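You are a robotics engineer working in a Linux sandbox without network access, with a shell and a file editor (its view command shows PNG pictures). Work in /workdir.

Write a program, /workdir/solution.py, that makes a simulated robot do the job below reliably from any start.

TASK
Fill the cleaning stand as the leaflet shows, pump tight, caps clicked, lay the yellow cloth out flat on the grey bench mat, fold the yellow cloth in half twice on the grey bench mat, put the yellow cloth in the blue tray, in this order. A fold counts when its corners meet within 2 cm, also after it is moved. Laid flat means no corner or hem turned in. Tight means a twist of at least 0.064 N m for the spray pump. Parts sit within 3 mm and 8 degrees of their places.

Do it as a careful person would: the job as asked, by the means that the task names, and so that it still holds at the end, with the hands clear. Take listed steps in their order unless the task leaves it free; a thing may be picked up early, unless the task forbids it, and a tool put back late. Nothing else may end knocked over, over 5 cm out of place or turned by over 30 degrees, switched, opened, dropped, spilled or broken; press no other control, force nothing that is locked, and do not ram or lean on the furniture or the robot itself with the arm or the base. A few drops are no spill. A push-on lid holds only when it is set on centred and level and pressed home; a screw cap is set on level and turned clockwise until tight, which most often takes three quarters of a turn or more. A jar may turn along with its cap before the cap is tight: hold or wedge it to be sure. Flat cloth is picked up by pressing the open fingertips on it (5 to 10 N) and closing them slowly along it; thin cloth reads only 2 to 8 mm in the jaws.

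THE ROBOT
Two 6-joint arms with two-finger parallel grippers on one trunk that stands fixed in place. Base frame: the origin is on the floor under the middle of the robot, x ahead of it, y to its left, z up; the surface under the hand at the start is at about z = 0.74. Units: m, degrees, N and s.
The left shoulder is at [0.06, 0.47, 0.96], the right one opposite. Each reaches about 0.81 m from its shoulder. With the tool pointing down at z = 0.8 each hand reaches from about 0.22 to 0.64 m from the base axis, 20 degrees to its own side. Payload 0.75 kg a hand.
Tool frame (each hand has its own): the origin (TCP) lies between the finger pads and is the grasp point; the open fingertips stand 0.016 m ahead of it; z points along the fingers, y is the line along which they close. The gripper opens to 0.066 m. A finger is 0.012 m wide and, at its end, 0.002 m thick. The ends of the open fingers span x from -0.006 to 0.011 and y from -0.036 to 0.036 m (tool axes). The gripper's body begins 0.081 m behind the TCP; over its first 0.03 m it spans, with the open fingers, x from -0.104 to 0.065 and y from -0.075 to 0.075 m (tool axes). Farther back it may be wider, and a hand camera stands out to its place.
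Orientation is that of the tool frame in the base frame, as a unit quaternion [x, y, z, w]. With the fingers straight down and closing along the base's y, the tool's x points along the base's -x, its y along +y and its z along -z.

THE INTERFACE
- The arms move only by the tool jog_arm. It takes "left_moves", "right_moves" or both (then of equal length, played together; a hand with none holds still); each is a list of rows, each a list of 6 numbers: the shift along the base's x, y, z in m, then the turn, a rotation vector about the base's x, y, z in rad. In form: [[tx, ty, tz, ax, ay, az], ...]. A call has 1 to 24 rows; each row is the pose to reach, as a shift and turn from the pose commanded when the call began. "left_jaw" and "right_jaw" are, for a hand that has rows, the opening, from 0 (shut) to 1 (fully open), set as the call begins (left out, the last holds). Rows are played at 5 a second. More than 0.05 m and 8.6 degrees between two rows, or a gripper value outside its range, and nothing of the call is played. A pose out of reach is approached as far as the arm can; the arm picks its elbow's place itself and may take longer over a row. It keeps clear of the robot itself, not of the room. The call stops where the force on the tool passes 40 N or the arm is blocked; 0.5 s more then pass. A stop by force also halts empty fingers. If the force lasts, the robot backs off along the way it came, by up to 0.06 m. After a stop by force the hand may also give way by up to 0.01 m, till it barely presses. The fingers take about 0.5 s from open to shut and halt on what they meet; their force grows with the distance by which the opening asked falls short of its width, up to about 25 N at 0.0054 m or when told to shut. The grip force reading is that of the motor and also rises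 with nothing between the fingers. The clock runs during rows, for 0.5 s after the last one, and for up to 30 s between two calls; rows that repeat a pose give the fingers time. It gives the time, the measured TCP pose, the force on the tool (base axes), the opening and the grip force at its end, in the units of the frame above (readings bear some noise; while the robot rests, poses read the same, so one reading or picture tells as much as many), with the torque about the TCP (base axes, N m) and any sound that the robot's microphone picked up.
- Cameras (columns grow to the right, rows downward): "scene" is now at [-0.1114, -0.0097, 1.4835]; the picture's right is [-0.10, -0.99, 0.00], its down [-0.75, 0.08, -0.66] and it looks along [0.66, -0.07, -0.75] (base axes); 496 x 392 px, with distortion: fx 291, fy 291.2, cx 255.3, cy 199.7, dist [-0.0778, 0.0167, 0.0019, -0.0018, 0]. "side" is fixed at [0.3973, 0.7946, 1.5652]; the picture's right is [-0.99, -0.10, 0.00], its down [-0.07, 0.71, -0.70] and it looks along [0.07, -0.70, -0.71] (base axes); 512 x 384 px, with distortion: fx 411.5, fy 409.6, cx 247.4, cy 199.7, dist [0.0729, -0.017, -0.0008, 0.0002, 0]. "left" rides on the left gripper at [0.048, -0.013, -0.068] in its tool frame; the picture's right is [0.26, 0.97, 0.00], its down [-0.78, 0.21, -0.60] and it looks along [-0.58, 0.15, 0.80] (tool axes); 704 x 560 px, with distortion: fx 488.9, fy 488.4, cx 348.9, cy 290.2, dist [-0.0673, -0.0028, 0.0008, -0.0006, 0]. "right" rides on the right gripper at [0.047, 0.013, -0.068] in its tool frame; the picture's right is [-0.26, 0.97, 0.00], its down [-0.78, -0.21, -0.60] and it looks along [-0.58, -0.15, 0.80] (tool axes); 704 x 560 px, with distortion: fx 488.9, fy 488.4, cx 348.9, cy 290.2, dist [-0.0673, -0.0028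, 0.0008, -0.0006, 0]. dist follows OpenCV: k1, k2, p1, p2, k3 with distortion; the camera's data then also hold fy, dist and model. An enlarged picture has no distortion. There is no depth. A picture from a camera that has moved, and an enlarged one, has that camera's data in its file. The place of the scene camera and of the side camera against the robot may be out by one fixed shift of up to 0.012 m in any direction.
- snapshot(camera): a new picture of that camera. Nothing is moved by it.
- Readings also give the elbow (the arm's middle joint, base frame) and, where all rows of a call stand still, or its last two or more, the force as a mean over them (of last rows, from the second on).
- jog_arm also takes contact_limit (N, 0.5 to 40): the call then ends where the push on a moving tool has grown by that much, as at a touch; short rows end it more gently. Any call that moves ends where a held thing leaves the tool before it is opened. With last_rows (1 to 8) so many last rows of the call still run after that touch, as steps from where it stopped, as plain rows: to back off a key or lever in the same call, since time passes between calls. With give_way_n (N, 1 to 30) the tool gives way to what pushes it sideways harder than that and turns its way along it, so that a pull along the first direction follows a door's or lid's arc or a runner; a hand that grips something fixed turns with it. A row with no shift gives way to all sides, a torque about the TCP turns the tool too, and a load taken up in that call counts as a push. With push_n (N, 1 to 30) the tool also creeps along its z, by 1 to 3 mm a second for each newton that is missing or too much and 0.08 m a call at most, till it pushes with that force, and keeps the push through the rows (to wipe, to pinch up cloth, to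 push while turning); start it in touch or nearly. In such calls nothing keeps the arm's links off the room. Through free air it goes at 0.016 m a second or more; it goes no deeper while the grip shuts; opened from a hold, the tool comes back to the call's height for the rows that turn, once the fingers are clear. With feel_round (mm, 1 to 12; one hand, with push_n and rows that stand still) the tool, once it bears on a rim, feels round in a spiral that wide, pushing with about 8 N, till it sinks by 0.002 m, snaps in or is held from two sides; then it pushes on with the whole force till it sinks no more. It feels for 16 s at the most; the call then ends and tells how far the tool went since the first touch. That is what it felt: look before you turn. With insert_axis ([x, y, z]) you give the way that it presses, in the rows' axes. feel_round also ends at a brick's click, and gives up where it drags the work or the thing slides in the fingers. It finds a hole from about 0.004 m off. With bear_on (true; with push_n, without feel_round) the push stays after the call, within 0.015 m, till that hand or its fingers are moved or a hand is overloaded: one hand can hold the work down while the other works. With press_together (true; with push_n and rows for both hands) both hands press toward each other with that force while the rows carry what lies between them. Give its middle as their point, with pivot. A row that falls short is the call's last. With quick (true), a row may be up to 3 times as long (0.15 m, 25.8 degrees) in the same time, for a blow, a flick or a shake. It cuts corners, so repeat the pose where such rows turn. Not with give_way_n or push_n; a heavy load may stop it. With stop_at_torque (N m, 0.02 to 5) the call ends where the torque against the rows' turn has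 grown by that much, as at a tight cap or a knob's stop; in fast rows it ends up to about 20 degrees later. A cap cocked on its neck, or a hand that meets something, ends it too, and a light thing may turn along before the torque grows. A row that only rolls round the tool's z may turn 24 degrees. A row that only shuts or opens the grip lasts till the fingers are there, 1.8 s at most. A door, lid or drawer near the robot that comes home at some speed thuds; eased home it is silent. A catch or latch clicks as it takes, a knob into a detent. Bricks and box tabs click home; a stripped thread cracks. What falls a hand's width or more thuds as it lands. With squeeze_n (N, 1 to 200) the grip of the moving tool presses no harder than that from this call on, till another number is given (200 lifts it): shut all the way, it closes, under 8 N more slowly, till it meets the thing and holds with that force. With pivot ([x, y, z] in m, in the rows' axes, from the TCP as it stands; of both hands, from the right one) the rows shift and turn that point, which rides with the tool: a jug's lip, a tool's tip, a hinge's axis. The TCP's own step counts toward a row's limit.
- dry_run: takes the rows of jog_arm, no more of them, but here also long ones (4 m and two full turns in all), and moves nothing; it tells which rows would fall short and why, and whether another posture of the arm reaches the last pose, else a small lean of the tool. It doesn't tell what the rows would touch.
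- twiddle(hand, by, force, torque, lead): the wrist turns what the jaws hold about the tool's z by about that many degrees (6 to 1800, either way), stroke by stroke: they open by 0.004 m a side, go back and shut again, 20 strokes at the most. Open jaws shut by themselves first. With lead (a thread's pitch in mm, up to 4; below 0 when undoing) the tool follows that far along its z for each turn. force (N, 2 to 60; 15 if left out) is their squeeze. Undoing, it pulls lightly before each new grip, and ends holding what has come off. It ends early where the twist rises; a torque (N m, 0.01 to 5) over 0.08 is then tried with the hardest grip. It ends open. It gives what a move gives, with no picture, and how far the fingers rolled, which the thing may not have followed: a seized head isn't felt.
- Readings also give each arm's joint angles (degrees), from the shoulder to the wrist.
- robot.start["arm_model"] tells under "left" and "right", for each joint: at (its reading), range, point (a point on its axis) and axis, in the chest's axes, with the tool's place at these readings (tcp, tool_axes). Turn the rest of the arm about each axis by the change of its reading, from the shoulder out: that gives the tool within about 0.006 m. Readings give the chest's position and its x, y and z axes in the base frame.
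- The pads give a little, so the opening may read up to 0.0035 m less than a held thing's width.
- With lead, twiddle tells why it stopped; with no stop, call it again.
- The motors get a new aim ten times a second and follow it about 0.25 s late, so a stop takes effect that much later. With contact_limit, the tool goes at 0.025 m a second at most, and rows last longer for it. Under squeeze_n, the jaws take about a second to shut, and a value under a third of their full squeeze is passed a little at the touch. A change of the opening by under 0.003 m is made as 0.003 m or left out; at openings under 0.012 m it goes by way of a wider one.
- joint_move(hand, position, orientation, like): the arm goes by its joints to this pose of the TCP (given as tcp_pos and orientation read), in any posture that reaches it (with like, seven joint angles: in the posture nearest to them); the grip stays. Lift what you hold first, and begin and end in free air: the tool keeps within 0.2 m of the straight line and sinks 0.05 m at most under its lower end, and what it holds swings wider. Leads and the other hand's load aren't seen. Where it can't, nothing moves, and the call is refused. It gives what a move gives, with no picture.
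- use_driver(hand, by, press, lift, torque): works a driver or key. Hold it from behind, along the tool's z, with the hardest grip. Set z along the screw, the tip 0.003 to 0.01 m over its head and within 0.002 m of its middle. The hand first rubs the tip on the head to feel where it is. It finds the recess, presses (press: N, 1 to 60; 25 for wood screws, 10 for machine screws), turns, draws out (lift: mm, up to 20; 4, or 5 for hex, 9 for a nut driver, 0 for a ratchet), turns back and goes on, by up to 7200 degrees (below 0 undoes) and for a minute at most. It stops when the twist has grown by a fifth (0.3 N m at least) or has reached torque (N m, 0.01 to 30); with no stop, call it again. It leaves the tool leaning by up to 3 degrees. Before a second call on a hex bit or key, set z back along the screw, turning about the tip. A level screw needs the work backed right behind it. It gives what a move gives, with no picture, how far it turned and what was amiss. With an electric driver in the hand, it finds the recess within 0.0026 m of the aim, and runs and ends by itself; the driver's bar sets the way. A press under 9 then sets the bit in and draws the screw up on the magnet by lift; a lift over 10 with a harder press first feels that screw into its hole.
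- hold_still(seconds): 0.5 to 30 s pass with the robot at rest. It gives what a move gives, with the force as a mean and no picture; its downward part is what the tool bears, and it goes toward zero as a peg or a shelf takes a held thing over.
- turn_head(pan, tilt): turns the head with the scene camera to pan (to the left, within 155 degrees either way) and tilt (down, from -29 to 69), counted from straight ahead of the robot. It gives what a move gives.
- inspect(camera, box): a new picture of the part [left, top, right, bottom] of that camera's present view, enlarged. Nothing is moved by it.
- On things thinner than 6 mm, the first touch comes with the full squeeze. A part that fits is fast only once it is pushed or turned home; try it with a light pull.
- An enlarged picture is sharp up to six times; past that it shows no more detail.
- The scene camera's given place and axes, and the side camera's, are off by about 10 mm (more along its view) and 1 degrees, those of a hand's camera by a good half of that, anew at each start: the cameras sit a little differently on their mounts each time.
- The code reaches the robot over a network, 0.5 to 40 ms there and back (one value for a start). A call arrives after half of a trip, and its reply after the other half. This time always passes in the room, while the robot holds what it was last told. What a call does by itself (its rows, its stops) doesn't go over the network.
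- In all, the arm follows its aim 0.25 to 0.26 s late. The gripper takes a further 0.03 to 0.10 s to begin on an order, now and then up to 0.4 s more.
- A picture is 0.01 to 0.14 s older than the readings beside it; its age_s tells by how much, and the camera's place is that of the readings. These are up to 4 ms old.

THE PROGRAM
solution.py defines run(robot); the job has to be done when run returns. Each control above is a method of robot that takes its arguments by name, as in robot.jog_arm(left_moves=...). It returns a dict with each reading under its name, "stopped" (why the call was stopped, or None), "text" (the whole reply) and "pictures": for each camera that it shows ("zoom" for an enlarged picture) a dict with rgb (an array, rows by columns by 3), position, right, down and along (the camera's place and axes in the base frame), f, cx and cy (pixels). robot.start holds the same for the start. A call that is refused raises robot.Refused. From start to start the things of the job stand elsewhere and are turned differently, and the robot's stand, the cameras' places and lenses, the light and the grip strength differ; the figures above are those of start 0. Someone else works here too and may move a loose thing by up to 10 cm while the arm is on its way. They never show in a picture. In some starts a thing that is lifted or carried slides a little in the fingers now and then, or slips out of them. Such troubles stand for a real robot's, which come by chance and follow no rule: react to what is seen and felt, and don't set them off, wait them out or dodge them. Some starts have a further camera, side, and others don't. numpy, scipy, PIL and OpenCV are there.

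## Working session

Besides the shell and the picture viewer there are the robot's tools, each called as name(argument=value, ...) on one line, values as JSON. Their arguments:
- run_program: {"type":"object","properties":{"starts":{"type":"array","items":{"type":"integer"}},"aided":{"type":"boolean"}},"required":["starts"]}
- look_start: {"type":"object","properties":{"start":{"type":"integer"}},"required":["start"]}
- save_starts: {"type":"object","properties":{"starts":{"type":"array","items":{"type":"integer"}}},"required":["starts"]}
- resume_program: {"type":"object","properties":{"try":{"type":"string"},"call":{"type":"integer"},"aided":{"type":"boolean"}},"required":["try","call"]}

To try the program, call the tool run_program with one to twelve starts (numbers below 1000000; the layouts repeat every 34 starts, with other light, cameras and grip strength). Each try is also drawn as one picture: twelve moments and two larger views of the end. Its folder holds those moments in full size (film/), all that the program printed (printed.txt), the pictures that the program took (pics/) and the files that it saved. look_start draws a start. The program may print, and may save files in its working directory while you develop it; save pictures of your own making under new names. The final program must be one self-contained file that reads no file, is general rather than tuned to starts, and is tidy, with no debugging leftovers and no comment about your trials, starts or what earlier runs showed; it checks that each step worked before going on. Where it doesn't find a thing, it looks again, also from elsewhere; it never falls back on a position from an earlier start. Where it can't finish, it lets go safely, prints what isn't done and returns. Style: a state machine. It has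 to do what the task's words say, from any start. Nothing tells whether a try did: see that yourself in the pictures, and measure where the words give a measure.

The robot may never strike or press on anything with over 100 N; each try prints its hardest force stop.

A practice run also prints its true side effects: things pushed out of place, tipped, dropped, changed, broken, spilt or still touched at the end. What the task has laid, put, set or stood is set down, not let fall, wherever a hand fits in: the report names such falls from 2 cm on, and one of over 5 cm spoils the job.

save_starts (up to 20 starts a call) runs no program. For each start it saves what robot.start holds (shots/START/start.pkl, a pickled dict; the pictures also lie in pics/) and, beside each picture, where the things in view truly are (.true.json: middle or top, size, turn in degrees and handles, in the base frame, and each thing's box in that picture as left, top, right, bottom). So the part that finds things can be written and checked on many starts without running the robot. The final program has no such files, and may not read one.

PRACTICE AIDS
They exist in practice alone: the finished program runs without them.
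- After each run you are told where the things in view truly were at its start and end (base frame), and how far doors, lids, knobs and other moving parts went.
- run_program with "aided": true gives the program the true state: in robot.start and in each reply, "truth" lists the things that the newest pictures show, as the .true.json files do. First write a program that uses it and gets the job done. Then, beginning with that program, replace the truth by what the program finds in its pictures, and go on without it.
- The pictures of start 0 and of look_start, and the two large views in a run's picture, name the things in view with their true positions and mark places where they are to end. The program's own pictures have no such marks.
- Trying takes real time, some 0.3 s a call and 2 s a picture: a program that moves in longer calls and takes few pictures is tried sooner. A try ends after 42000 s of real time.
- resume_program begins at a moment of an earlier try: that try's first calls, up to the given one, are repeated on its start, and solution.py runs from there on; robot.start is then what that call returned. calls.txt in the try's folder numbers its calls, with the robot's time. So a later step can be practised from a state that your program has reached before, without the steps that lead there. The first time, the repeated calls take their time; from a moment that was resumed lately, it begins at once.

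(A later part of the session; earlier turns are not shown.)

```bash
cd /workdir/dev; cat e17.py; echo -----; cat e18.py; echo -----; cat variants.json; echo ----; cat harness.py; echo ----; cat mk.py; cat ed.py; cat t_cplan.py; cat t_np.py
```

```text
exec(open('/workdir/dev/e_common.py').read())
exec(open('/workdir/dev/e_probe.py').read())
class Trial(Job):
    fresh=False
    def fold(self):
        nxt=Job.fold(self); self.fresh=self.folds_made==2
        return nxt
    def stow(self):
        nxt=Job.stow(self); self.fresh=True
        return nxt
    def inspect(self):
        F=self.folder; q=self.outline.quad(); corner=F.open_corner(q); mid=q.mean(0)
        d=unit(corner-mid); side,way=rot_z(-45*DEG)@d,rot_z(45*DEG)@d
        self.cell.view('scene',corner,0.05); ns=[TAP.n]
        for out,rises in ((side,(33,)),(side,(55,)),(d,(35,50)),(way,(35,50))):
            for rise in rises:
                try: F.side_view(corner,out,rise*DEG); ns.append(TAP.n); break
                except Trouble as t: note('  no look',rise,t)
            else: ns.append(0)
        probe('inspected',ns); F.park()
    def redo(self):
        self.folder.take_out(self.outline); self.cloth_done=self.folds_made=0
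        return self.judge_cloth
    def judge_cloth(self):
        nxt=Job.judge_cloth(self)
        if self.fresh and self.folds_made==2:
            self.fresh=False; self.inspect()
            if self.cloth_done==4 and TAP.t<760: return self.redo
        return nxt
def exp(robot):
    global JOB
    JOB=Trial(robot)
    may=JOB.may_try; JOB.may_try=lambda a,n=None: may(a,n) and (TAP.t<950 or a in('fold','stow') and TAP.t<1100)
    JOB.run()
-----
exec(open('/workdir/dev/e_res.py').read())
import json
def exp(robot):
    num=int(os.getcwd().split('/')[-1][:3]); V=json.load(open('/workdir/dev/variants.json')); run,n,name=V['runs'][str(num)]; v=V['variants'][name]
    FOLD_PINCH[2]=(v['bite'],v.get('beside',0.024),v['gap']); PINCH_STEP[2]=v['step']; FLAP_LOSS[2]=v.get('loss',0.010)
    global TWO_LAYERS; TWO_LAYERS=0
    if v.get('floor'):
        old=Pinch.tool_at; Pinch.tool_at=lambda s,y,t: old(s,y,t).shifted(UP*v['floor'])
    if 'code' in v: exec(open('/workdir/dev/'+v['code']).read(),globals())
    J=resumed(robot,run,n); F=J.folder; J.folds_made=2
    q=F.look(2).quad(); c0=np.array(TAP.truth['yellow cloth']['own_corners']); o=np.argsort(c0[:,0])
    O,I=sorted(o[:2],key=lambda i:c0[i,2]); B,T=sorted(o[2:],key=lambda i:c0[i,2]); order=np.array([B,T,I,O])
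    plan=F.plan_second_fold(q)
    take=F.take
    def seen_take(p):
        take(p); F.cell.view('right'); F.cell.view('left'); C=np.array(TAP.truth['yellow cloth']['own_corners'])
        print('taken w',[round(a.width*1e3,1) for a in F.cell.arms.values()],'O,I-tip',((C[[O,I]]-F.tip('right').p)*1e3).round().ravel(),'B,T moved',((C-c0)[[B,T],:2]*1e3).round().ravel())
    F.take=seen_take
    F.fold(q,*plan); out=F.look(4); probe('judge'); print(run,n,name,'I-O0',((c0[I]-c0[O])[:2]*1e3).round()); stack('RESULT',F,order)
    q=out.quad(); corner=F.open_corner(q); side=rot_z(-45*DEG)@unit(corner-q.mean(0))
    F.side_view(corner,side,33*DEG); probe('inspected',[0,TAP.n,0,0,0])
-----
{"variants": {"onO": {"bite": 0.05, "gap": -0.005, "step": 0.006, "floor": 0.005, "loss": 0.006}, "step10": {"bite": 0.048, "gap": 0.005, "step": 0.0095}, "base": {"bite": 0.048, "gap": 0.005, "step": 0.013}, "onI": {"bite": 0.058, "gap": -0.018, "step": 0.0, "floor": 0.011, "loss": 0.004}}, "runs": {"31": ["028_start45", 416, "step10"], "32": ["028_start98", 374, "step10"], "33": ["028_start45", 416, "base"], "34": ["028_start98", 374, "base"]}}----
"""Dev wrapper: logs calls and notes; used as solution.py's helper."""
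import pickle,time,re,os,sys,traceback
import numpy as np
np.set_printoptions(precision=2,suppress=True,linewidth=220)
class Tap:
    def __init__(s,robot):
        s.r=robot; s.Refused=robot.Refused; s.start=robot.start; s.n=0; s.t=0; s.f=open('log.pkl','wb'); s.txt=open('notes.txt','w'); s.truth={}; s.t0=time.time(); s.npic=0; s.tag=''
        s.keep('start',{},robot.start)
    def keep(s,name,k,r):
        for t in r.get('truth',[]): s.truth[t['name']]=t
        s.t=r.get('t',s.t); s.last=r
        e={a:b for a,b in r.items() if a!='pictures'}; e['pics']={c:{a:b for a,b in p.items() if a!='rgb'} for c,p in r['pictures'].items()}; e['n']=s.n; e['args']=k
        if name!='start':
            import cv2
            for c,p in r['pictures'].items():
                os.makedirs('img',exist_ok=True); cv2.imwrite('img/%04d.png'%s.n,p['rgb'][...,::-1],[cv2.IMWRITE_PNG_COMPRESSION,1])
        pickle.dump((name,e),s.f); s.f.flush()
        extra=[l for l in r.get('text','').split('\n') if not re.match(r"(t:|left[_ ]|right[_ ]|chest |head pan|taken|[\d.]+ times|truth)",l) and l.strip()]
        if name!='start' and (extra or r.get('stopped')): s.note('  <',name,r.get('stopped') or '','|',' / '.join(extra)[:300])
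    def __getattr__(s,name):
        def f(**k):
            try: r=getattr(s.r,name)(**k)
            except s.Refused as e: s.note('  < REFUSED',name,e); raise
            s.n+=1; s.keep(name,k,r); return r
        return f
    def note(s,*w): print('[%d %.0fs]'%(s.n,s.t),*w,file=s.txt,flush=True)
    def end(s): s.note('END wall %.0f cpu %.0f'%(time.time()-s.t0,time.process_time()))
def read_log(run):
    f=open(run+'/log.pkl','rb'); L=[]
    while True:
        try: L.append(pickle.load(f))
        except Exception: return L
----
"""mk.py exp.py -> solution.py = parts + experiment (which defines exp(robot))"""
import sys,build
src=build.source().replace('def run(robot)','def run_job(robot)')
src+='\n\nimport sys,traceback,pickle,time\nsys.path.insert(0,"/workdir/dev")\nfrom harness import Tap\ncv2.setNumThreads(1)\n'+open(sys.argv[1]).read()+'''
def run(robot):
    global note,TAP
    TAP=Tap(robot); note=TAP.note
    try: exp(TAP)
    except Exception: note(traceback.format_exc())
    TAP.end()
'''
open('/workdir/solution.py','w').write(src); compile(src,'solution.py','exec')
def sub(f,a,b):
    f='/workdir/parts/'+[x for x in __import__('os').listdir('/workdir/parts') if x.startswith(f)][0]
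    s=open(f).read(); assert s.count(a)==1,(f,s.count(a),a); open(f,'w').write(s.replace(a,b))
def cut(f,a,z,b):
    """replace from a up to (not including) z"""
    f='/workdir/parts/'+[x for x in __import__('os').listdir('/workdir/parts') if x.startswith(f)][0]
    s=open(f).read(); assert s.count(a)==1,(f,s.count(a),a); i=s.index(a); j=s.index(z,i+1) if z else len(s); open(f,'w').write(s[:i]+b+s[j:])
"""cloth planning on all layouts from true corners"""
from t_plan import *
import os
np.set_printoptions(precision=2,suppress=True,linewidth=200)
sol.note=lambda *a:None
class C:
    def __init__(s,p,e1,e2): s.place=at_height(p,0.743); s.edges=np.array([unit(at_height(e1,0)),unit(at_height(e2,0))]); s.inward=unit(s.edges.sum(0)); s.quality=1
class O:
    def __init__(s,q): s.q=q
    def quad(s): return s.q
class Stop(Exception): pass
class FakeCell:
    class calibration:
        joints_for=staticmethod(inverse)
def tilt(P): return '%d'%round(angle_between(P.R[:,2],-UP)/DEG)
def yt(x): return '%d/%s'%(round(bearing(-x.tool.R[:,0])/DEG),tilt(x.tool))
def stop(*a): raise Stop
for s in (map(int,sys.argv[1:]) if len(sys.argv)>1 else range(34)):
    b,tr=layout(s); T=truth(s); t0=time.time(); b.cell=FakeCell
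    for n in MOUNTS: b.things[n].pose=seat_of(n,b.things[MOUNTS[n][0]])
    F=Folder(b); pl=F.work_place(); out='%2d %.2f %.2f pl %.3f %+.3f '%(s,*tr[:2],pl[0],pl[1]-tr[1])
    c=np.array(T['yellow cloth']['own_corners']); a=unit(at_height(c[2]-c[3],0)); n=np.cross(UP,a)
    c3,c2=C(c[3],a,n),C(c[2],n,-a)
    try: p,w=F.plan_hang(pl,c3,c2); out+='|h'
    except Trouble as e: out+='|nohang '+str(e)[4:16]
    for st in (0,1):
        try: p,w=cheapest(F.plan_drag,[(h,pl,c3,st) for h in HANDS])
        except Trouble as e: out+='|nodrag%d'%st
    X,Y=AHEAD,LEFT; q=np.array([pl+Y*0.15,pl-Y*0.15,pl-Y*0.15+X*0.3,pl+Y*0.15+X*0.3])
    try:
        p,w=F.plan_hang(pl,C(q[0],-Y,X),C(q[1],X,Y))
        w=F.plan_lay_toward(p,pl,0.135,0); out+=' lay %.2f '%((w[0]['left']*TIP).p[0]-pl[0])+tilt(w[0]['left'])
        for half in (0.135,0.06):
            w=F.plan_lay_away(p,pl,half,0); out+=' away %.2f '%((w[-1]['left']*TIP).p[0]-pl[0])+tilt(w[-1]['left'])
        for nm,A,B in (('far',C(q[3],-Y,-X),C(q[2],-X,Y)),('L',C(q[3],-Y,-X),C(q[0],X,-Y)),('L2',C(q[0],X,-Y),C(q[3],-Y,-X)),('R',C(q[1],X,Y),C(q[2],-X,Y)),('R2',C(q[2],-X,Y),C(q[1],X,Y))):
            try: F.plan_hang(pl,A,B); out+=' '+nm
            except Trouble: pass
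        if 'short' in os.environ: print(out,'%.1fs'%(time.time()-t0),flush=True); continue
        for half in (0.103,0.152): F.level_with(p,pl,half,0,0.15,HANGING+0.055)
        for st in TRAIL: F.posed({'right':p['right']},{'right':pl+st})
    except Trouble as e: out+='|noagain '+str(e)
    try:
        p,w,e=F.plan_first_fold(q); u=unit(e[1]-e[0]); v=np.cross(UP,u)
        out+=' |f1 x%.3f '%e[0][0]+' '.join(yt(x) for x in p.values())+' y%.2f th%d max %d %d '%((e[0]+v*0.075)[1],round(bearing(u)/DEG),*[max(int(tilt(x[h])) for x in w) for h in HANDS])+'rel '+','.join(tilt(x) for x in F.posed(p,{'left':e[0]+u*0.016+v*0.032+UP*0.017,'right':e[1]-u*0.016+v*0.032+UP*0.017},wrap(bearing(u)+np.pi/2)).values())
        q=np.array([e[0]+v*0.15,e[0],e[1],e[1]+v*0.15])
        p,w,e=F.plan_second_fold(q); out+=' |f2 '+' '.join(yt(x) for x in p.values())+' g%.0f'%(F.arms_gap({h:x.tool for h,x in p.items()},0.045)*1e3)
        for bk in (0.11,0.05,0): P=F.short_of(p,e,bk,0); out+=' '+','.join('%d'%round(np.arcsin(-x.R[:,2]@u)/DEG) for x in P.values())
        q=np.array([e[0]-u*0.15,e[1]-u*0.15,e[1],e[0]]); F.peek=stop; F.open_sides=[-v,u]
        F.move_stack(O(q),b.things["tray"].pose)
    except Stop: out+='|stow'
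    except Trouble as e: out+=' !'+str(e)
    print(out,'%.1fs'%(time.time()-t0),flush=True)
"""t_np.py RUN_S:n ..: why a fold has no plan"""
from dv import *
import pickle,collections,sys
np.set_printoptions(precision=3,suppress=True,linewidth=200)
sol.note=lambda *a:None
def setup(a):
    nm,n=a.split(':'); nm=nm.replace('_','_start'); n=int(n); R=Run(nm)
    b=restored(R.dir+'/state/%04d.pkl'%n); b.cell=type('C',(),dict(calibration=R.cal))
    return R,n,b,Folder(b)
if __name__=='__main__':
  for a in sys.argv[1:]:
    R,n,b,F=setup(a); O=Outline(R.view(n),1); k=folds_shown(O); O=Outline(R.view(n),2**k); q=O.quad(); print(a,k,q[:,:2].ravel(),'near',F.near_edge(),'tray',b.things['tray'].pose.p)
    why=collections.Counter(); old=Trouble.__init__
    def init(s,m): why[m[:30],'>'.join(f.name for f in __import__('traceback').extract_stack()[1:-1])]+=1; Exception.__init__(s,m)
    Trouble.__init__=init
    try: p=(F.plan_first_fold if k==0 else F.plan_second_fold)(q); print('ok',p[2][:,:2].ravel())
    except Trouble: print(why)
    Trouble.__init__=old
```

```bash
cd /workdir/dev; cat t_tw2.py; echo ----; cat t_ev.py; echo ----; cat t_insp.py; echo; cat dv.py
```

```text
import glob,re,numpy as np,sys
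np.set_printoptions(precision=2,suppress=True,linewidth=220)
free=[];tight=[]
for d in sorted(glob.glob('/workdir/runs/02[1-48]_start*')+glob.glob('/workdir/runs/03[5-9]_start*')+glob.glob('/workdir/runs/04*_start*')):
    N=open(d+'/notes.txt').read()
    M=re.findall(r'twisted (\d+) (\S+) .*\n.*TRUE twist Tz \S+ lag (\S+) pump (\S+) bottle (\S+) rel (\S+) z (\S+) (\S+)',N)
    if not M: continue
    A=np.array(M,float); prev=None; out=[]
    for k,a in enumerate(A):
        if k:
            steps=a[0]-A[k-1,0] if a[0]>A[k-1,0] else a[0]-1; moved=-((a[5]-A[k-1,5]+180)%360-180); bot=-((a[4]-A[k-1,4]+180)%360-180)
            end=abs((a[5]-A[-1,5]+180)%360-180)<4 and (a[6]-a[7])<0.0185
            if end and moved<0.3*steps*8: tight.append((a[0],a[1],a[2])); out.append('%d:%.2f'%(a[0],a[1])+('b%d'%bot if abs(bot)>3 else ''))
            elif moved>0.7*steps*8: free.append((a[0],a[1],a[2]))
    print(d[14:],' '.join(out))
free,tight=np.array(free),np.array(tight)
for lo in range(0,42,4):
    f=free[(free[:,0]>lo)&(free[:,0]<=lo+4)]; t=tight[(tight[:,0]>lo)&(tight[:,0]<=lo+4)]
    print(lo,'free',len(f),np.percentile(f[:,1],[5,50,95,100]) if len(f) else '','tight',len(t),np.percentile(t[:,1],[0,5,50,95]) if len(t) else '','lag',np.percentile(f[:,2],[50,95]) if len(f) else '',np.percentile(t[:,2],[5,50]) if len(t) else '')
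----
"""fold geometry from events.pkl: t_ev.py RUN.."""
import sys,glob,pickle
from dv import *
np.set_printoptions(precision=0,suppress=True,linewidth=240)
def events(d):
    try: f=open(d+'/events.pkl','rb')
    except OSError: return []
    E=[]
    while True:
        try: E.append(pickle.load(f))
        except EOFError: return E
def folds(run):
    for d in sorted(glob.glob(f'/workdir/runs/{run}_start*')):
        cur=None
        for e in events(d):
            if e['tag']=='corners': cur=dict(dir=d.split('/')[-1],corners=e,ends=[],layers=e['folds'])
            elif cur is not None:
                if e['tag']=='ends': cur['ends'].append(e)
                else: cur[e['tag']]=e
                if e['tag']=='judge':
                    if 'folded' in cur: yield cur
                    cur=None
def spread(C): return length((C[:,None]-C[None])[...,:2]).max()*1e3
if __name__=='__main__':
  FF=[r for run in sys.argv[1:] for r in folds(run)]
  for r in FF:
    if r['layers']!=1: continue
    c0,cf,cj=r['corners']['C'],r['folded']['C'],r['judge']['C']; seen=r['corners']['data']
    H=[int(length((c0-c)[:,:2]).argmin()) for c in seen]; rest=[i for i in range(4) if i not in H]; Ly=[rest[int(length(c0[rest]-c0[i]).argmin())] for i in H]
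    bias=seen-c0[H]; bias[:,2]=0; ends=r['folded']['ends']; al=unit(ends[1]-ends[0]); way=np.cross(al,UP); F=np.array([al,way])*1e3
    f=lambda v:(v@F.T).ravel(); T=np.array([r['folded']['tips'][h][0] for h in HANDS]); fl=np.array([r['folded']['flap'][h] for h in HANDS])*1e3
    rel=(cj[H]-T+bias)@F.T; rel[:,0]+=fl[:,1]; rel[:,1]-=fl[:,0]
    st=''.join('HS'[int(r['taken']['C'][i][2]-r['taken']['tips'][h][0][2]>0.012)] for h,i in zip(HANDS,H))
    print(r['dir'][9:],r['judge']['n'],st,'F1 top-ly',f(cj[H]-cj[Ly]),'d',length((cj[H]-cj[Ly])[:,:2])*1e3,'sighterr',f(ends-r['ends'][-1]['C'][Ly]-bias),'lymv',f(r['ends'][-1]['C'][Ly]-r['ends'][0]['C'][Ly]),f(cf[Ly]-r['ends'][-1]['C'][Ly]),f(cj[Ly]-cf[Ly]),'c-tip',rel.ravel(),'flap',fl[:,0],'z',cj[H,2]*1e3-740)
  for r in FF:
    if r['layers']!=2: continue
    c0,cf,cj=r['corners']['C'],r['folded']['C'],r['judge']['C']; seen=r['corners']['data'][1]
    o=np.argsort(length((c0-seen)[:,:2])); O,I=sorted(o[:2],key=lambda i:c0[i,2]); B,T=sorted(o[2:],key=lambda i:c0[i,2])
    ends=r['folded']['ends']; al=unit(ends[1]-ends[0]); way=np.cross(UP,al); F=np.array([way,al])*1e3; f=lambda v:F@v
    bias=f(seen)-np.array([min(f(c0[O])[0],f(c0[I])[0]),max(f(c0[O])[1],f(c0[I])[1])]); cl=r['ends'][-1]['C']
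    serr=f(ends[1])-bias-np.maximum(f(cl[B]),f(cl[T])); tip=r['folded']['tips']['right'][0]; fl=np.array(r['folded']['flap']['right'])*1e3
    print(r['dir'][9:],r['judge']['n'],'F2 I-O0',f(c0[I]-c0[O]),'T-B0',f(c0[T]-c0[B]),'w',np.array(list(r['taken']['w'].values()))*1e3,'bias',bias,'sighterr',serr,'Bmv',f(cl[B]-r['ends'][0]['C'][B]),f(cf[B]-cl[B]),f(cj[B]-cf[B]),'after-B: T',f(cj[T]-cj[B]),'I',f(cj[I]-cj[B]),'O',f(cj[O]-cj[B]),'I,O-tip-flap',f(cj[I]-tip)+bias-[fl[0],-fl[1]],f(cj[O]-tip)+bias-[fl[0],-fl[1]],'max %.0f'%spread(cj))
----
"""t_insp.py RUN which(0..4,comma) [starts]: inspection pictures with true corners (B blue, T green, I red, O magenta)"""
from t_ev import *
ims=[];lab=[]; which=[int(k) for k in sys.argv[2].split(',')]; starts=sys.argv[3].split(',') if len(sys.argv)>3 else None
S=int(sys.argv[4]) if len(sys.argv)>4 else 360
for d in sorted(glob.glob(f'/workdir/runs/{sys.argv[1]}_start*')):
    if starts and d.split('start')[-1] not in starts: continue
    E=events(d); R=None
    for e in E:
        if e['tag']!='inspected': continue
        R=R or Run(d.split('/')[-1]); C=e['C']
        for w in which:
            n=int(e['data'][w])
            if not n: ims.append(np.zeros((S,S,3),np.uint8)); lab.append('-'); continue
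            v=R.view(n); im=bgr(v); c=v.project(C.mean(0)); r=int(0.055/v.pixel_size(C.mean(0)[None])[0]); h=S/2
            M=np.array([[h/r,0,h-c[0]*h/r],[0,h/r,h-c[1]*h/r]]); im=cv2.warpAffine(im,M,(S,S),flags=cv2.INTER_CUBIC)
            for k,p in enumerate(v.project(C[np.argsort(C[:,2])])): cv2.circle(im,tuple(np.rint(M@np.r_[p,1]).astype(int)),2,[(255,0,0),(0,160,0),(0,0,255),(255,0,255)][k],-1)
            ims.append(im); lab.append('%s:%d s%.0f'%(d.split('start')[-1],n,spread(C)))
cv2.imwrite('/tmp/m.png',mont(ims,1440//S,S,lab)); print(len(ims))

"""offline helpers: views from a run's log"""
import build,pickle,cv2,numpy as np
from harness import read_log
from mont import mont
sol=build.load(); globals().update({k:v for k,v in sol.__dict__.items() if not k.startswith('__')})
class Run:
    def __init__(s,name,cal=None):
        s.dir='/workdir/runs/'+name; s.L=read_log(s.dir); s.cal=Calibration(); v=pickle.load(open(cal or s.dir+'/cal.pkl','rb')); s.cal.values=v[:30]; s.cal.rise=v[30:].sum()
        s.q=[]; q={}; s.T=[]; T={}; s.w=[]; w={}
        for n,e in s.L:
            for h in HANDS:
                if h+'_tcp_pos' in e: q[h]=read_joints(h,e); w[h]=e[h+'_grip_width']
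            for t in e.get('truth',[]): T[t['name']]=t
            s.q.append(dict(q)); s.T.append(dict(T)); s.w.append(dict(w))
    def tool(s,n,h): return s.cal.tool_pose(h,s.q[n][h])
    def view(s,n):
        e=s.L[n][1]; cam=e['args']['camera']; p=dict(list(e['pics'].values())[0]); p['rgb']=np.ascontiguousarray(cv2.imread(s.dir+'/img/%04d.png'%n)[...,::-1])
        bs=given_pose(p) if cam=='scene' else s.q[n][cam]; return View(p,cam,bs,s.cal.camera_pose(cam,bs))
    def shots(s): return [n for n,(name,e) in enumerate(s.L) if name in('snapshot','inspect')]
def draw(im,v,pts,col=(0,0,255),closed=False,k=1):
    cv2.polylines(im,[np.rint(((v.project(np.asarray(pts))+0.5)*k-0.5)*16).astype(np.int32)],closed,col,1,cv2.LINE_AA,4)
def bgr(v,k=1,g=1):
    im=np.ascontiguousarray((255*(v.rgb[...,::-1]/255)**g).astype(np.uint8)); return im if k==1 else cv2.resize(im,None,fx=k,fy=k,interpolation=cv2.INTER_CUBIC)
def masked(R,n):
    v=R.view(n); P=[]
    for h in HANDS:
        p=arm_pieces(h,R.q[n][h]+R.cal.offsets(h),R.w[n][h]); P+=p[:6] if h==v.camera else p
    hide_pieces(v,[p-UP*R.cal.rise for p in P]); return v
def dots(im,v,th,col=(0,0,255),k=1,others=()):
    for p in (v.project(th.edges(v,others)[0])+0.5)*k-0.5: cv2.circle(im,tuple(np.rint(p*16).astype(int)),10,col,-1,cv2.LINE_AA,4)

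def shape_of(n): return PARTS[n].shape if n in PARTS else FIXTURES[n][0] if n in FIXTURES else POST if n=='post' else LEAFLET
def restored(f):
    b=Bench(None); d=pickle.load(open(f,'rb')); b.things={n:Thing(shape_of(n),Pose(*v)) for n,v in d['things'].items()}; b.mounted=d['mounted']; b.mat=d['mat']; b.heap=d['heap']; return b
```

```bash
cd /workdir/dev; sed -i "s/02\[1-48\]_start/02[48]_start/" t_tw2.py; python3 t_tw2.py; cat e_probe.py; cat e_res.py; cat e_common.py
```

```text
024_start42 
024_start46 8:0.21 3:0.18b4 5:0.19
024_start50 12:0.23 3:0.29 5:0.42 3:0.06b22 6:0.25b8 8:0.12 11:0.09b5 14:0.13b6 17:0.14b20 20:0.16b9 22:0.17b11
024_start59 27:0.23 3:0.19 5:0.21 3:0.17 5:0.24
024_start62 19:0.31 3:0.07b15 6:0.15b23 8:0.18b12 3:0.17b13 5:0.28b5
024_start64 3:0.12 6:0.33 8:0.31 3:0.09 6:0.20 8:0.22
024_start71 3:0.17b5 5:0.20 3:0.27 5:0.29
024_start78 3:0.17 5:0.28 3:0.14 5:0.24
024_start90 5:0.17
028_start144 11:0.21 3:0.24 5:0.29
028_start146 25:0.14 5:0.19b8 7:0.27 3:0.07b15 6:0.19b12 8:0.22
028_start173 5:0.17 3:0.22 5:0.22
028_start195 5:0.16 7:0.24 3:0.15 5:0.20
028_start45 12:0.16 3:0.20 5:0.15 3:0.17 5:0.18
028_start52 
028_start69 11:0.14 3:0.22 5:0.23
028_start84 12:0.26 3:0.25 5:0.21 3:0.20 5:0.16
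028_start98 3:0.26 5:0.21 3:0.22 5:0.26
0 free 20 [0.02 0.08 0.18 0.2 ] tight 24 [0.06 0.07 0.17 0.27] lag [0.53 0.81] [0.46 0.9 ]
4 free 68 [0.06 0.12 0.19 0.27] tight 36 [0.12 0.15 0.21 0.32] lag [0.6  0.89] [0.68 1.  ]
8 free 78 [0.04 0.11 0.21 0.21] tight 6 [0.09 0.1  0.18 0.25] lag [0.54 0.92] [0.63 0.99]
12 free 47 [0.03 0.08 0.15 0.2 ] tight 1 [0.13 0.13 0.13 0.13] lag [0.5  0.71] [0.89 0.89]
16 free 50 [0.02 0.08 0.14 0.15] tight 3 [0.14 0.14 0.16 0.29] lag [0.59 0.79] [0.91 1.07]
20 free 27 [0.01 0.09 0.2  0.21] tight 1 [0.17 0.17 0.17 0.17] lag [0.6  0.99] [0.67 0.67]
24 free 34 [-0.01  0.02  0.09  0.12] tight 2 [0.14 0.14 0.18 0.23] lag [0.58 0.84] [1.   1.04]
28 free 30 [0.01 0.04 0.08 0.12] tight 0  lag [0.53 0.91] 
32 free 30 [-0.03  0.02  0.13  0.15] tight 0  lag [0.59 0.89] 
36 free 30 [-0.04  0.01  0.13  0.35] tight 0  lag [0.42 0.82] 
40 free 20 [-0.02  0.03  0.13  0.14] tight 0  lag [0.56 0.79] 
def cloth_truth(tag):
    t=TAP.truth.get('yellow cloth')
    if not t: return
    C=np.array(t['own_corners']); D=length(C[:,None]-C[None])
    note('  TRUE',tag,'open',t['lies_open'],'top',t['top_z'],(C*1e3).ravel().round().astype(int),'d01 12 23 30 02 13',(D[[0,1,2,3,0,1],[1,2,3,0,2,3]]*1e3).round().astype(int))
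def probe(tag,name=None):
    c,b=JOB.cell,JOB.bench
    if tag=='survey':
        v=np.r_[c.calibration.values,c.calibration.rise]; note('  rise',v[30]*1e3); pickle.dump(v,open('cal.pkl','wb')); save(b)
        note('  found',[(n[-6:],((t.point(t.shape.height/2)-TAP.truth[n]['centre'])*1e3).round(1).tolist()) for n,t in b.things.items() if n in TAP.truth and n in PARTS],'missing',set(PARTS)-set(b.things))
    elif tag=='error':
        if not isinstance(name,Trouble): note('BUG',traceback.format_exc()[-600:])
    elif tag=='twist':
        T=TAP.last['left_wrist_torque']; a=c.arms['left']; lag=(a.aim-a.q)[5]/DEG
        c.view('scene',b.things['spray bottle'].point(0.06),0.07); p,bo=TAP.truth.get('spray pump'),TAP.truth.get('spray bottle')
        if p and bo: note('  TRUE twist Tz',T[2],'lag %.2f'%lag,'pump',p['yaw'],'bottle',bo['yaw'],'rel',(p['yaw']-bo['yaw']+180)%360-180,'z',p['centre'][2],bo['centre'][2],'tilt',p['tilt'],bo['tilt'])
    elif tag=='mounted':
        save(b)
        if TAP.truth: note('  TRUE',name,tru(name),tru(MOUNTS[name][0]))
    else:
        F=JOB.folder; ev=dict(tag=tag,n=TAP.n,folds=JOB.folds_made,tips={h:(F.tip(h).p,F.tip(h).R) for h in HANDS},w={h:a.width for h,a in c.arms.items()})
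        if tag=='folded': ev.update(ends=name[1],flap={h:(p.flap,p.beside) for h,p in name[0].items()})
        elif name is not None: ev['data']=np.array(name)
        if tag=='judge': save(b)
        elif tag=='released':
            for h in HANDS:
                if length(c.arms[h].pose.p-PARKED[h].p)>0.05: c.view(h)
        elif tag in ('folded','stack up','stack down','hang') and TAP.truth:
            tips=[a.pose.p for h,a in c.arms.items() if h in F.holding]
            pts=np.array(tips+[np.array(p) for p in TAP.truth['yellow cloth']['own_corners']]+[at_height(p,TABLE) for p in tips])
            c.view('scene',pts,0.05)
        t=TAP.truth.get('yellow cloth') if TAP.truth else None
        if t: ev['C']=np.array(t['own_corners'])
        if tag in ('judge','laid','hang','stack up','stack down'): cloth_truth(tag)
        pickle.dump(ev,open('events.pkl','ab'))
exec(open('/workdir/dev/e_common.py').read())
exec(open('/workdir/dev/e_probe.py').read())
def resumed(robot,run,n):
    global JOB
    pics={c:robot.snapshot(camera=c) for c in ('left','right','scene')}
    robot.start=dict(robot.hold_still(seconds=0.5),pictures={c:r['pictures'][c] for c,r in pics.items()})
    JOB=J=Job(robot); d='/workdir/runs/'+run; v=pickle.load(open(d+'/cal.pkl','rb')); pickle.dump(v,open('cal.pkl','wb'))
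    restore(J.bench,d+'/state/%04d.pkl'%n); J.cell.calibration.rise=v[30:].sum()
    for h in HANDS: J.cell.anchor(h,PARKED[h])
    return J
def stack(tag,F,order=None):
    C=np.array(TAP.truth['yellow cloth']['own_corners']); o=np.argsort(C[:,2]) if order is None else order
    A=np.array([F.open_sides[1],F.open_sides[0]])*1e3; tip=F.tip('right').p
    print(tag,'B',(C[o[0]]*1e3).round(),'TIO-B',((C[o[1:]]-C[o[0]])@A.T).round().ravel(),'z',(C[o,2]*1e3-740).round(),'max %.0f'%(length((C[:,None]-C[None])[...,:2]).max()*1e3),'tip-B',((tip-C[o[0]])@A.T).round(),'%.0f'%(tip[2]*1e3-740))
    return o
import os
S=int(os.getcwd().split('start')[-1])
def rep(c,h,tag='',goal=None):
    a=c.arms[h]; m=(goal or a.pose).offset_to(a.pose)
    note(tag,'p',a.pose.p*1e3,'err',m[:3]*1e3,m[3:]/DEG,'lag',(a.aim-a.q)/DEG,'F',TAP.last.get(h+'_contact_force'),'T',TAP.last.get(h+'_wrist_torque'),'w',a.width)
def begin(robot):
    c=Cell(robot); b=Bench(c)
    for h in HANDS: c.anchor(h,PARKED[h])
    b.survey(); v=c.calibration.values
    note('cal',v[:6]/DEG,v[6:9]/MM,v[12:18]/DEG,v[18:21]/MM,v[24:27]/MM,v[27:]/DEG)
    pickle.dump(v,open('cal.pkl','wb')); save(b)
    for n,t in b.things.items():
        if n in robot.truth and n in PARTS: note('found',n,(t.point(t.shape.height/2)-robot.truth[n]['centre'])*1e3)
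    note('missing',set(PARTS)-set(b.things))
    return c,b
def save(b):
    os.makedirs('state',exist_ok=True)
    pickle.dump(dict(things={n:(t.pose.p,t.pose.R) for n,t in b.things.items()},mounted=b.mounted,mat=b.mat,heap=b.heap,cal=b.cell.calibration.values),open('state/%04d.pkl'%TAP.n,'wb'))
def shape_of(n): return PARTS[n].shape if n in PARTS else FIXTURES[n][0] if n in FIXTURES else POST if n=='post' else LEAFLET
def restore(b,f):
    d=pickle.load(open(f,'rb')); b.things={n:Thing(shape_of(n),Pose(*v)) for n,v in d['things'].items()}; b.mounted=d['mounted']; b.mat=d['mat']; b.heap=d['heap']
    if b.cell: b.cell.calibration.values[:]=d['cal']
def tru(n):
    t=TAP.truth.get(n); return t and (t['centre'],t['tilt'],t['yaw'],t['foot_top_z'])
```

```bash
cd /workdir/dev; python3 t_ev.py 028 2>&1 | cut -c1-260; grep -h "screwed" ../runs/028_start*/notes.txt ../runs/024_start*/notes.txt | awk '{print $1,$2,$4,$5}' | tr '\n' ';'
```

```text
144 345 HH F1 top-ly [11.  1.  7. -4.] d [11.  8.] sighterr [ 4. -1.  3. -3.] lymv [-0. -3.  0.  2.] [-0. -1.  0.  1.] [0. 0. 0. 0.] c-tip [-3. -3. -7. -2.] flap [35. 36.] z [11.  8.]
146 415 HS F1 top-ly [19. 11. 11. -6.] d [22. 13.] sighterr [ 1.  2.  0. -1.] lymv [-0. -7.  1.  4.] [-0. -1. -1.  3.] [-1.  0.  0.  1.] c-tip [ 6.  3. -2. -7.] flap [35. 35.] z [14. 15.]
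173 385 SS F1 top-ly [17. 12.  6. -6.] d [21.  8.] sighterr [ 3. -1.  2. -4.] lymv [-0. -5.  1.  4.] [0. 0. 0. 0.] [0. 0. 0. 0.] c-tip [ 5. 10. -7. -7.] flap [35. 36.] z [13. 17.]
195 711 HH F1 top-ly [15.  3. 10. -4.] d [15. 11.] sighterr [1. 2. 4. 1.] lymv [-0. -2.  0.  0.] [0. 0. 0. 1.] [0. 0. 0. 0.] c-tip [ 3. -0. -3. -7.] flap [34. 36.] z [11. 10.]
45 416 HH F1 top-ly [13.  3.  4. -3.] d [13.  5.] sighterr [-0. -1.  3. -2.] lymv [-0. -2.  0.  2.] [-0. -1.  1.  1.] [-1.  0.  0.  0.] c-tip [ 0. -1. -8. -6.] flap [36. 37.] z [14. 10.]
52 572 HH F1 top-ly [15.  9.  7. -1.] d [17.  7.] sighterr [-2.  4.  4.  6.] lymv [-1. -2.  0.  1.] [2. 2. 0. 1.] [-1. -1.  0.  0.] c-tip [  6.   3.  -6. -10.] flap [35. 35.] z [ 8. 14.]
52 698 HH F1 top-ly [18.  9.  1. -3.] d [21.  4.] sighterr [-1.  3.  2.  3.] lymv [-1. -2.  0.  1.] [0. 1. 0. 0.] [0. 0. 0. 0.] c-tip [  7.   5. -12. -11.] flap [36. 35.] z [ 7. 11.]
69 429 HH F1 top-ly [12.  4. 10. -5.] d [13. 11.] sighterr [1. 1. 8. 1.] lymv [ 0. -6. -0.  4.] [ 0. -1.  1.  2.] [ 0.  0. -0.  2.] c-tip [ 1. -2. -6. -5.] flap [35. 35.] z [9. 9.]
84 417 SH F1 top-ly [19. 15. 11. -6.] d [24. 12.] sighterr [ 1.  2.  4. -1.] lymv [ 1. -8.  1.  8.] [-0. -2.  0.  2.] [0. 1. 0. 0.] c-tip [ 5. 10. -4. -7.] flap [35. 36.] z [11.  9.]
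84 717 SS F1 top-ly [ 20.   5.  14. -12.] d [21. 18.] sighterr [ 2.  2.  6. -1.] lymv [ 0. -4.  1.  4.] [ 0. -2.  1.  1.] [-0.  1. -0.  1.] c-tip [  6.  -2.  -1. -13.] flap [36. 35.] z [17.  7.]
98 374 SH F1 top-ly [13.  0.  7. -5.] d [13.  9.] sighterr [-1.  4.  3. -0.] lymv [-0. -2.  0.  3.] [ 1. -1.  1.  1.] [0. 0. 0. 0.] c-tip [ 4. -7. -7. -9.] flap [35. 36.] z [15. 10.]
98 668 HH F1 top-ly [13.  3.  6. -4.] d [13.  7.] sighterr [ 0. -1.  2.  1.] lymv [ 0. -2. -0.  4.] [ 0.  0. -0.  1.] [0. 0. 0. 0.] c-tip [ 3.  0. -6. -8.] flap [35. 35.] z [10.  9.]
144 378 F2 I-O0 [11.  0.] T-B0 [ 7. -4.] w [10.  8.] bias [ 3. -1.] sighterr [-0. -7.] Bmv [-2.  0.] [0. 0.] [0. 0.] after-B: T [ 7. -5.] I [ 6. -9.] O [-10.  -9.] I,O-tip-flap [-9. -7.] [-25.  -7.] max 17
146 498 F2 I-O0 [15. 10.] T-B0 [10. -8.] w [7. 6.] bias [-0.  1.] sighterr [-0. -1.] Bmv [-4.  1.] [0. 0.] [0. 0.] after-B: T [11. -8.] I [13. -2.] O [ 2. -6.] I,O-tip-flap [-5. -4.] [-15.  -8.] max 14
173 416 F2 I-O0 [17. 13.] T-B0 [ 6. -6.] w [8. 9.] bias [-4. -0.] sighterr [ 3. -3.] Bmv [0. 0.] [0. 0.] [0. 0.] after-B: T [ 9. -5.] I [8. 4.] O [ 6. -9.] I,O-tip-flap [-12.   2.] [-15. -11.] max 13
45 447 F2 I-O0 [13.  2.] T-B0 [ 4. -3.] w [4. 6.] bias [3. 0.] sighterr [-0. -3.] Bmv [-2.  3.] [0. 0.] [0. 0.] after-B: T [ 1. -3.] I [-7. -2.] O [-24.  -3.] I,O-tip-flap [-19.  -2.] [-36.  -3.] max 25
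69 460 F2 I-O0 [12.  3.] T-B0 [10. -6.] w [11.  6.] bias [ 6. -0.] sighterr [ 1. -2.] Bmv [-2.  0.] [0. 0.] [0. 0.] after-B: T [ 9. -4.] I [10.  0.] O [-1. -2.] I,O-tip-flap [-10.  -1.] [-21.  -4.] max 11
84 500 F2 I-O0 [ 6. 17.] T-B0 [ 6. -5.] w [9. 6.] bias [3. 0.] sighterr [ 2. -4.] Bmv [-3.  4.] [0. 0.] [0. 0.] after-B: T [ 7. -4.] I [3. 2.] O [-12. -15.] I,O-tip-flap [-16.   2.] [-31. -15.] max 23
98 405 F2 I-O0 [13. -0.] T-B0 [ 7. -6.] w [6. 9.] bias [1. 1.] sighterr [  3. -10.] Bmv [-6.  7.] [0. 0.] [0. 0.] after-B: T [ 7. -6.] I [ 3. -7.] O [-11.  -8.] I,O-tip-flap [-15.  -1.] [-29.  -2.] max 17
98 699 F2 I-O0 [13.  3.] T-B0 [ 6. -4.] w [6. 9.] bias [1. 1.] sighterr [ 2. -3.] Bmv [-5.  3.] [0. 0.] [0. 0.] after-B: T [ 6. -5.] I [1. 2.] O [-16.  -6.] I,O-tip-flap [-17.   2.] [-34.  -6.] max 22
[133 151s] False 4.925607532668019;[163 188s] True 5.510158971542167;[134 163s] False 4.085563378967816;[184 222s] True 5.728467797031511;[93 122s] False 2.5174147649568157;[123 156s] False 5.392098338844242;[163 204s] True 6.484956395403363;[96 138s] False 3.585770262542365;[148 188s] False 6.9112597193878855;[174 222s] True 7.918295859611235;[116 136s] False 4.399266316108208;[175 205s] True 7.035380756283516;[82 104s] False 0.47114199832420933;[112 137s] False 3.114600602447948;[156 188s] True 5.118724053391754;[94 124s] False 3.1822933323018;[124 158s] False 5.719841233912781;[164 203s] True 7.169216458195571;[91 118s] False 3.44432181659593;[131 164s] False 6.216365628537668;[168 209s] True 6.812173721461368;[81 100s] False 3.0207067794334463;[118 144s] False 5.632421060660975;[157 190s] True 7.3578139002374865;[84 105s] False 2.358494546723877;[176 200s] True 6.115039805534517;[94 129s] False 3.0396107077216294;[169 204s] True 6.4472585017265605;[96 115s] False 3.291728884373346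;[135 159s] False 6.036891398402466;[184 207s] True 6.205569349096662;[95 140s] False 0.7721962115611047;[127 174s] False 3.1540280456382463;[195 255s] True 6.2508091168405056;[144 196s] False 2.5780235581744915;[174 231s] False 5.464700049815807;[218 283s] True 6.858934693597107;[81 99s] False -3.3199989821329767;[109 133s] False -5.597611717607087;[139 168s] False 0.4187305782599182;[169 203s] False 2.754837536999899;[206 246s] False 5.106797646647454;[247 293s] True 7.542265019186645;[94 123s] False 2.8270560589434;[124 157s] False 5.859973564255605;[164 206s] True 6.3405652977823745;[102 124s] False 3.0670388047844277;[162 191s] True 5.284145433281262;[104 133s] False 7.77887328322191;[144 179s] True 6.287748379171898;
```

```bash
cd /workdir/dev; cat t_cr3.py; python3 t_cr3.py 2>&1 | tail -40; cat t_sg2.py
```

```text
"""what predicts where the flap ends: fingertips, crease"""
from t_ev import *
rows=[]
for run in sys.argv[1:]:
  for r in folds(run):
    if r['layers']!=2: continue
    R=Run(r['dir']); c0,cf,cj=r['corners']['C'],r['folded']['C'],r['judge']['C']; seen=r['corners']['data'][1]
    o=np.argsort(length((c0-seen)[:,:2])); O,I=sorted(o[:2],key=lambda i:c0[i,2]); B,T=sorted(o[2:],key=lambda i:c0[i,2])
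    ends=r['folded']['ends']; al=unit(ends[1]-ends[0]); way=np.cross(UP,al)
    n=r['folded']['n']; n=n if R.L[n][0]=='snapshot' else n-1; h=Outline(masked(R,n),2).hem_offset(ends[1],way,-al,0.035,0.06); far=ends[1]+way*h[0]
    ou=Outline(masked(R,r['folded']['n']+1),4); P=ou.points; side=(P-far)@al
    near=P[ou.shown&(side>-0.06)&(side<-0.01)&(ou.normals@way<-0.7)&((P-far)@way<-0.1)]
    if len(near)<3: continue
    L=np.median((far-near)@way)*1e3; Pp=((r['folded']['tips']['right'][0]-far)@way+r['folded']['flap']['right'][0])*1e3
    it=(cj[I]-cj[T])@way*1e3; ob=(cj[O]-cj[B])@way*1e3; ot=(cj[O]-cj[T])@way*1e3
    rows.append((L,Pp,it,ob,ot,r['folded']['flap']['right'][0]*1e3)); print(r['dir'],np.array(rows[-1]))
A=np.array(rows); np.set_printoptions(precision=2)
for name,y in (('I-T',A[:,2]),('mid',(A[:,2]+A[:,3])/2),('O-T',A[:,4])):
    print(name,'tip only: %.1f +- %.1f'%((y-A[:,1]).mean(),(y-A[:,1]).std()),'crease only: %.1f +- %.1f'%((y+2*A[:,0]).mean(),(y+2*A[:,0]).std()),[ '%.1f:%.1f+-%.1f'%(w,(y-(1-w)*A[:,1]+w*2*(A[:,0]-144)).mean(),(y-(1-w)*A[:,1]+w*2*(A[:,0]-144)).std()) for w in (0.3,0.5,0.7)])
Traceback (most recent call last):
  File "/workdir/dev/t_cr3.py", line 18, in <module>
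    for name,y in (('I-T',A[:,2]),('mid',(A[:,2]+A[:,3])/2),('O-T',A[:,4])):
                          ~^^^^^
IndexError: too many indices for array: array is 1-dimensional, but 2 were indexed
"""right-camera-only sighting of the lying end in fold 2"""
from t_ev import *
for run in sys.argv[1:]:
  for r in folds(run):
    if r['layers']!=2: continue
    R=Run(r['dir']); c0=r['corners']['C']; seen=r['corners']['data'][1]
    o=np.argsort(length((c0-seen)[:,:2])); O,I=sorted(o[:2],key=lambda i:c0[i,2]); B,T=sorted(o[2:],key=lambda i:c0[i,2])
    ends=r['folded']['ends']; al=unit(ends[1]-ends[0]); way=np.cross(UP,al); F=np.array([way,al]); f=lambda v:F@v
    bias=f(seen)-np.array([min(f(c0[O])[0],f(c0[I])[0]),max(f(c0[O])[1],f(c0[I])[1])]); out=[]
    for e in r['ends'][:4]:
        C=e['C']; tru=np.maximum(f(C[B]),f(C[T]))+bias; g=at_height(tru@F,TABLE+0.008); ou=Outline(masked(R,e['n']),2)
        a=ou.hem_offset(g,way,-al,0.03,0.06); b=ou.hem_offset(g,al,-way,0.03,0.12)
        out.append(' '.join('  -(  )' if x is None else '%3.0f(%2.0f)'%(x[0]*1e3,x[1]*1e3) for x in (a,b))+' mv%3.0f%3.0f'%tuple(f(r['folded']['C'][B]-C[B])*1e3))
    print(r['dir'][:3],r['dir'][9:].rjust(3),' | '.join(out))
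```

```bash
cd /workdir/dev; python3 t_cr3.py 024 028 031 032 033 034 2>&1 | tail -30; python3 t_sg2.py 028 031 032 033 034
```

```text
024_start46 [147.   1.   0. -16. -19.  47.]
024_start46 [148.   1.  -3.  -8. -12.  47.]
024_start50 [143.   1.  -3. -13. -16.  46.]
024_start50 [143.  -1.  -9.  -8. -15.  49.]
024_start64 [150.  -0.  -4. -17. -20.  48.]
024_start71 [147.   0.  -2. -15. -20.  47.]
024_start71 [143.  -1.  -1. -17. -19.  43.]
024_start90 [143.   2.  -2. -13. -16.  48.]
028_start144 [142.   8.  -0. -10. -16.  53.]
028_start146 [140.   7.   2.   2.  -9.  53.]
028_start173 [140.   8.  -1.   6.  -3.  54.]
028_start45 [149.   8.  -8. -24. -25.  52.]
028_start69 [145.  10.   1.  -1. -10.  53.]
028_start84 [145.   7.  -4. -12. -19.  52.]
028_start98 [148.   7.  -3. -11. -17.  53.]
028_start98 [151.   8.  -5. -16. -22.  53.]
031_start45 [152. -18. -27. -41. -44.  50.]
032_start98 [143.   6.   1.  -6. -14.  47.]
033_start45 [145.  10.   1. -13. -14.  45.]
034_start98 [145.   8.  -9. -18. -23.  47.]
I-T tip only: -7.4 +- 4.4 crease only: 287.0 +- 6.0 ['0.3:-5.4+-3.6', '0.5:-4.2+-3.8', '0.7:-2.9+-4.5']
mid tip only: -11.7 +- 5.0 crease only: 282.7 +- 5.4 ['0.3:-9.8+-3.9', '0.5:-8.5+-3.8', '0.7:-7.3+-4.1']
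O-T tip only: -21.3 +- 5.7 crease only: 273.1 +- 5.5 ['0.3:-19.3+-4.6', '0.5:-18.1+-4.3', '0.7:-16.8+-4.5']
028 144   -(  )   -(  ) mv -2  0 |   -(  )   -(  ) mv  0  0 |   1(43)   -(  ) mv  0  0 |   0(41)   -(  ) mv  0  0
028 146   -(  )   3(64) mv -4  1 |   -(  )  -0(61) mv  0  0 |   1(11)  -1( 3) mv  0  0 |  -0(11)   -(  ) mv  0  0
028 173   -(  )  -4(40) mv  0  0 |   -(  )  -4(34) mv  1 -0 |   4(10)  -2( 0) mv  1 -0 |   3(10)   -(  ) mv  0  0
028  45   -(  )   3(61) mv -2  3 |   -(  )   2(60) mv  2  3 |   2( 4)   0( 3) mv  2  3 |   4(11)   -(  ) mv  0  0
028  69   -(  )  -2(49) mv -2  0 |   -(  )  -2(39) mv  0  0 |   2( 9)  -2( 1) mv  0  0 |   1( 8)   -(  ) mv  0  0
028  84   -(  )  -0(59) mv -3  4 |   -(  )  -2(46) mv  1  3 |   3( 8)   -(  ) mv  1  3 |   5(20)   -(  ) mv  0  0
028  98   -(  )   5(66) mv -6  7 |   -(  )   3(41) mv -2  5 |   2( 8)   -(  ) mv -2  5 |   5(18)   -(  ) mv  0  0
028  98   -(  )  -1(53) mv -5  3 |   -(  )  -1(59) mv  0  3 |   3( 6)   -(  ) mv  0  3 |   4(12)   -(  ) mv  0  0
031  45   -(  )   6(58) mv -4  1 |   -(  )   5(52) mv  1 -0 |   -(  )   2(16) mv  1 -0 |   1( 4)   0( 3) mv  0  0
032  98   -(  )   5(59) mv  0  3 |   -(  )   3(38) mv  2  2 |   1( 7)   2( 1) mv  1  2 |   3( 6)   -(  ) mv  0  0
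033  45   -(  )   1(47) mv -4  8 |   -(  )  -1(28) mv  2  7 |   3( 5)  -1( 3) mv  2  7 |   6(17)   -(  ) mv  0  0
034  98   -(  )   4(65) mv -3  3 |   -(  )   1(36) mv  1  2 |   4( 5)   2( 3) mv  1  2 |   4( 3)   -(  ) mv  0  0
```

```bash
cd /workdir/dev; cat > t_tmp.py <<'E'
from t_ev import *
from t_np import setup
np.set_printoptions(precision=0,suppress=True,linewidth=240)
for r in folds('028'):
    if r['layers']!=2: continue
    R,n,b,F=setup(r['dir'].replace('_start','_')+':%d'%r['judge']['n'])
    c0=r['corners']['C']; o=np.argsort(c0[:,0]); far=o[2:]
    print(r['dir'],'near',round(F.near_edge()*1e3),'near end',(c0[o[:2],:2].mean(0)*1e3),'far0',c0[far,:2].mean(0)*1e3,'pinch',r['taken']['tips']['right'][0]*1e3,'lift tip',r['ends'][0]['tips']['right'][0]*1e3,'far lifted',r['ends'][0]['C'][far,:2].mean(0)*1e3,'end',r['judge']['C'][far,:2].mean(0)*1e3)
E
python3 t_tmp.py; python3 t_np.py 028_52:572 028_195:711 028_52:483 2>&1 | cut -c1-400
```

```text
028_start144 near 263 near end [ 260. -184.] far0 [ 554. -190.] pinch [ 284. -160.  786.] lift tip [ 271. -158.  862.] far lifted [ 482. -192.] end [ 480. -192.]
028_start146 near 268 near end [ 283. -234.] far0 [ 578. -240.] pinch [ 300. -216.  783.] lift tip [ 275. -204.  860.] far lifted [ 485. -235.] end [ 482. -236.]
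028_start173 near 268 near end [ 308. -178.] far0 [ 597. -182.] pinch [ 324. -158.  786.] lift tip [ 277. -148.  859.] far lifted [ 482. -182.] end [ 482. -182.]
028_start45 near 276 near end [ 294. -244.] far0 [ 586. -244.] pinch [ 315. -221.  785.] lift tip [ 285. -217.  862.] far lifted [ 500. -246.] end [ 498. -250.]
028_start69 near 276 near end [ 295. -128.] far0 [ 589. -128.] pinch [ 320. -106.  782.] lift tip [ 283. -101.  861.] far lifted [ 492. -134.] end [ 490. -134.]
028_start84 near 324 near end [ 300. -148.] far0 [ 595. -162.] pinch [ 323. -133.  784.] lift tip [ 333. -132.  861.] far lifted [ 536. -152.] end [ 534. -156.]
028_start98 near 324 near end [ 330. -160.] far0 [ 622. -172.] pinch [ 351. -138.  785.] lift tip [ 330. -136.  862.] far lifted [ 544. -168.] end [ 538. -174.]
028_start98 near 324 near end [ 332. -186.] far0 [ 624. -181.] pinch [ 352. -164.  785.] lift tip [ 334. -159.  862.] far lifted [ 546. -186.] end [ 541. -190.]
028_52:572 1 [ 0.326 -0.1    0.284 -0.226  0.57  -0.323  0.605 -0.186] near 0.263 tray [ 0.388 -0.434  0.739]
Counter({('the left hand cannot hold the ', 'plan_second_fold><genexpr>>posed>held_at'): 1})
028_195:711 1 [ 0.323 -0.099  0.288 -0.234  0.585 -0.298  0.608 -0.164] near 0.2640000000000001 tray [ 0.438 -0.532  0.74 ]
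Counter({('the left hand cannot hold the ', 'plan_second_fold><genexpr>>posed>held_at'): 1})
028_52:483 0 [ 0.24  -0.01   0.24  -0.302  0.531 -0.294  0.527 -0.007] near 0.263 tray [ 0.388 -0.434  0.739]
Counter({('the cloth is out of reach', 'plan_first_fold>near_pinches>plan_pinches'): 36, ('the left hand cannot hold the ', 'plan_first_fold>plan_second_fold><genexpr>>posed>held_at'): 4, ('there is no room to fold the c', 'plan_first_fold'): 1})
```

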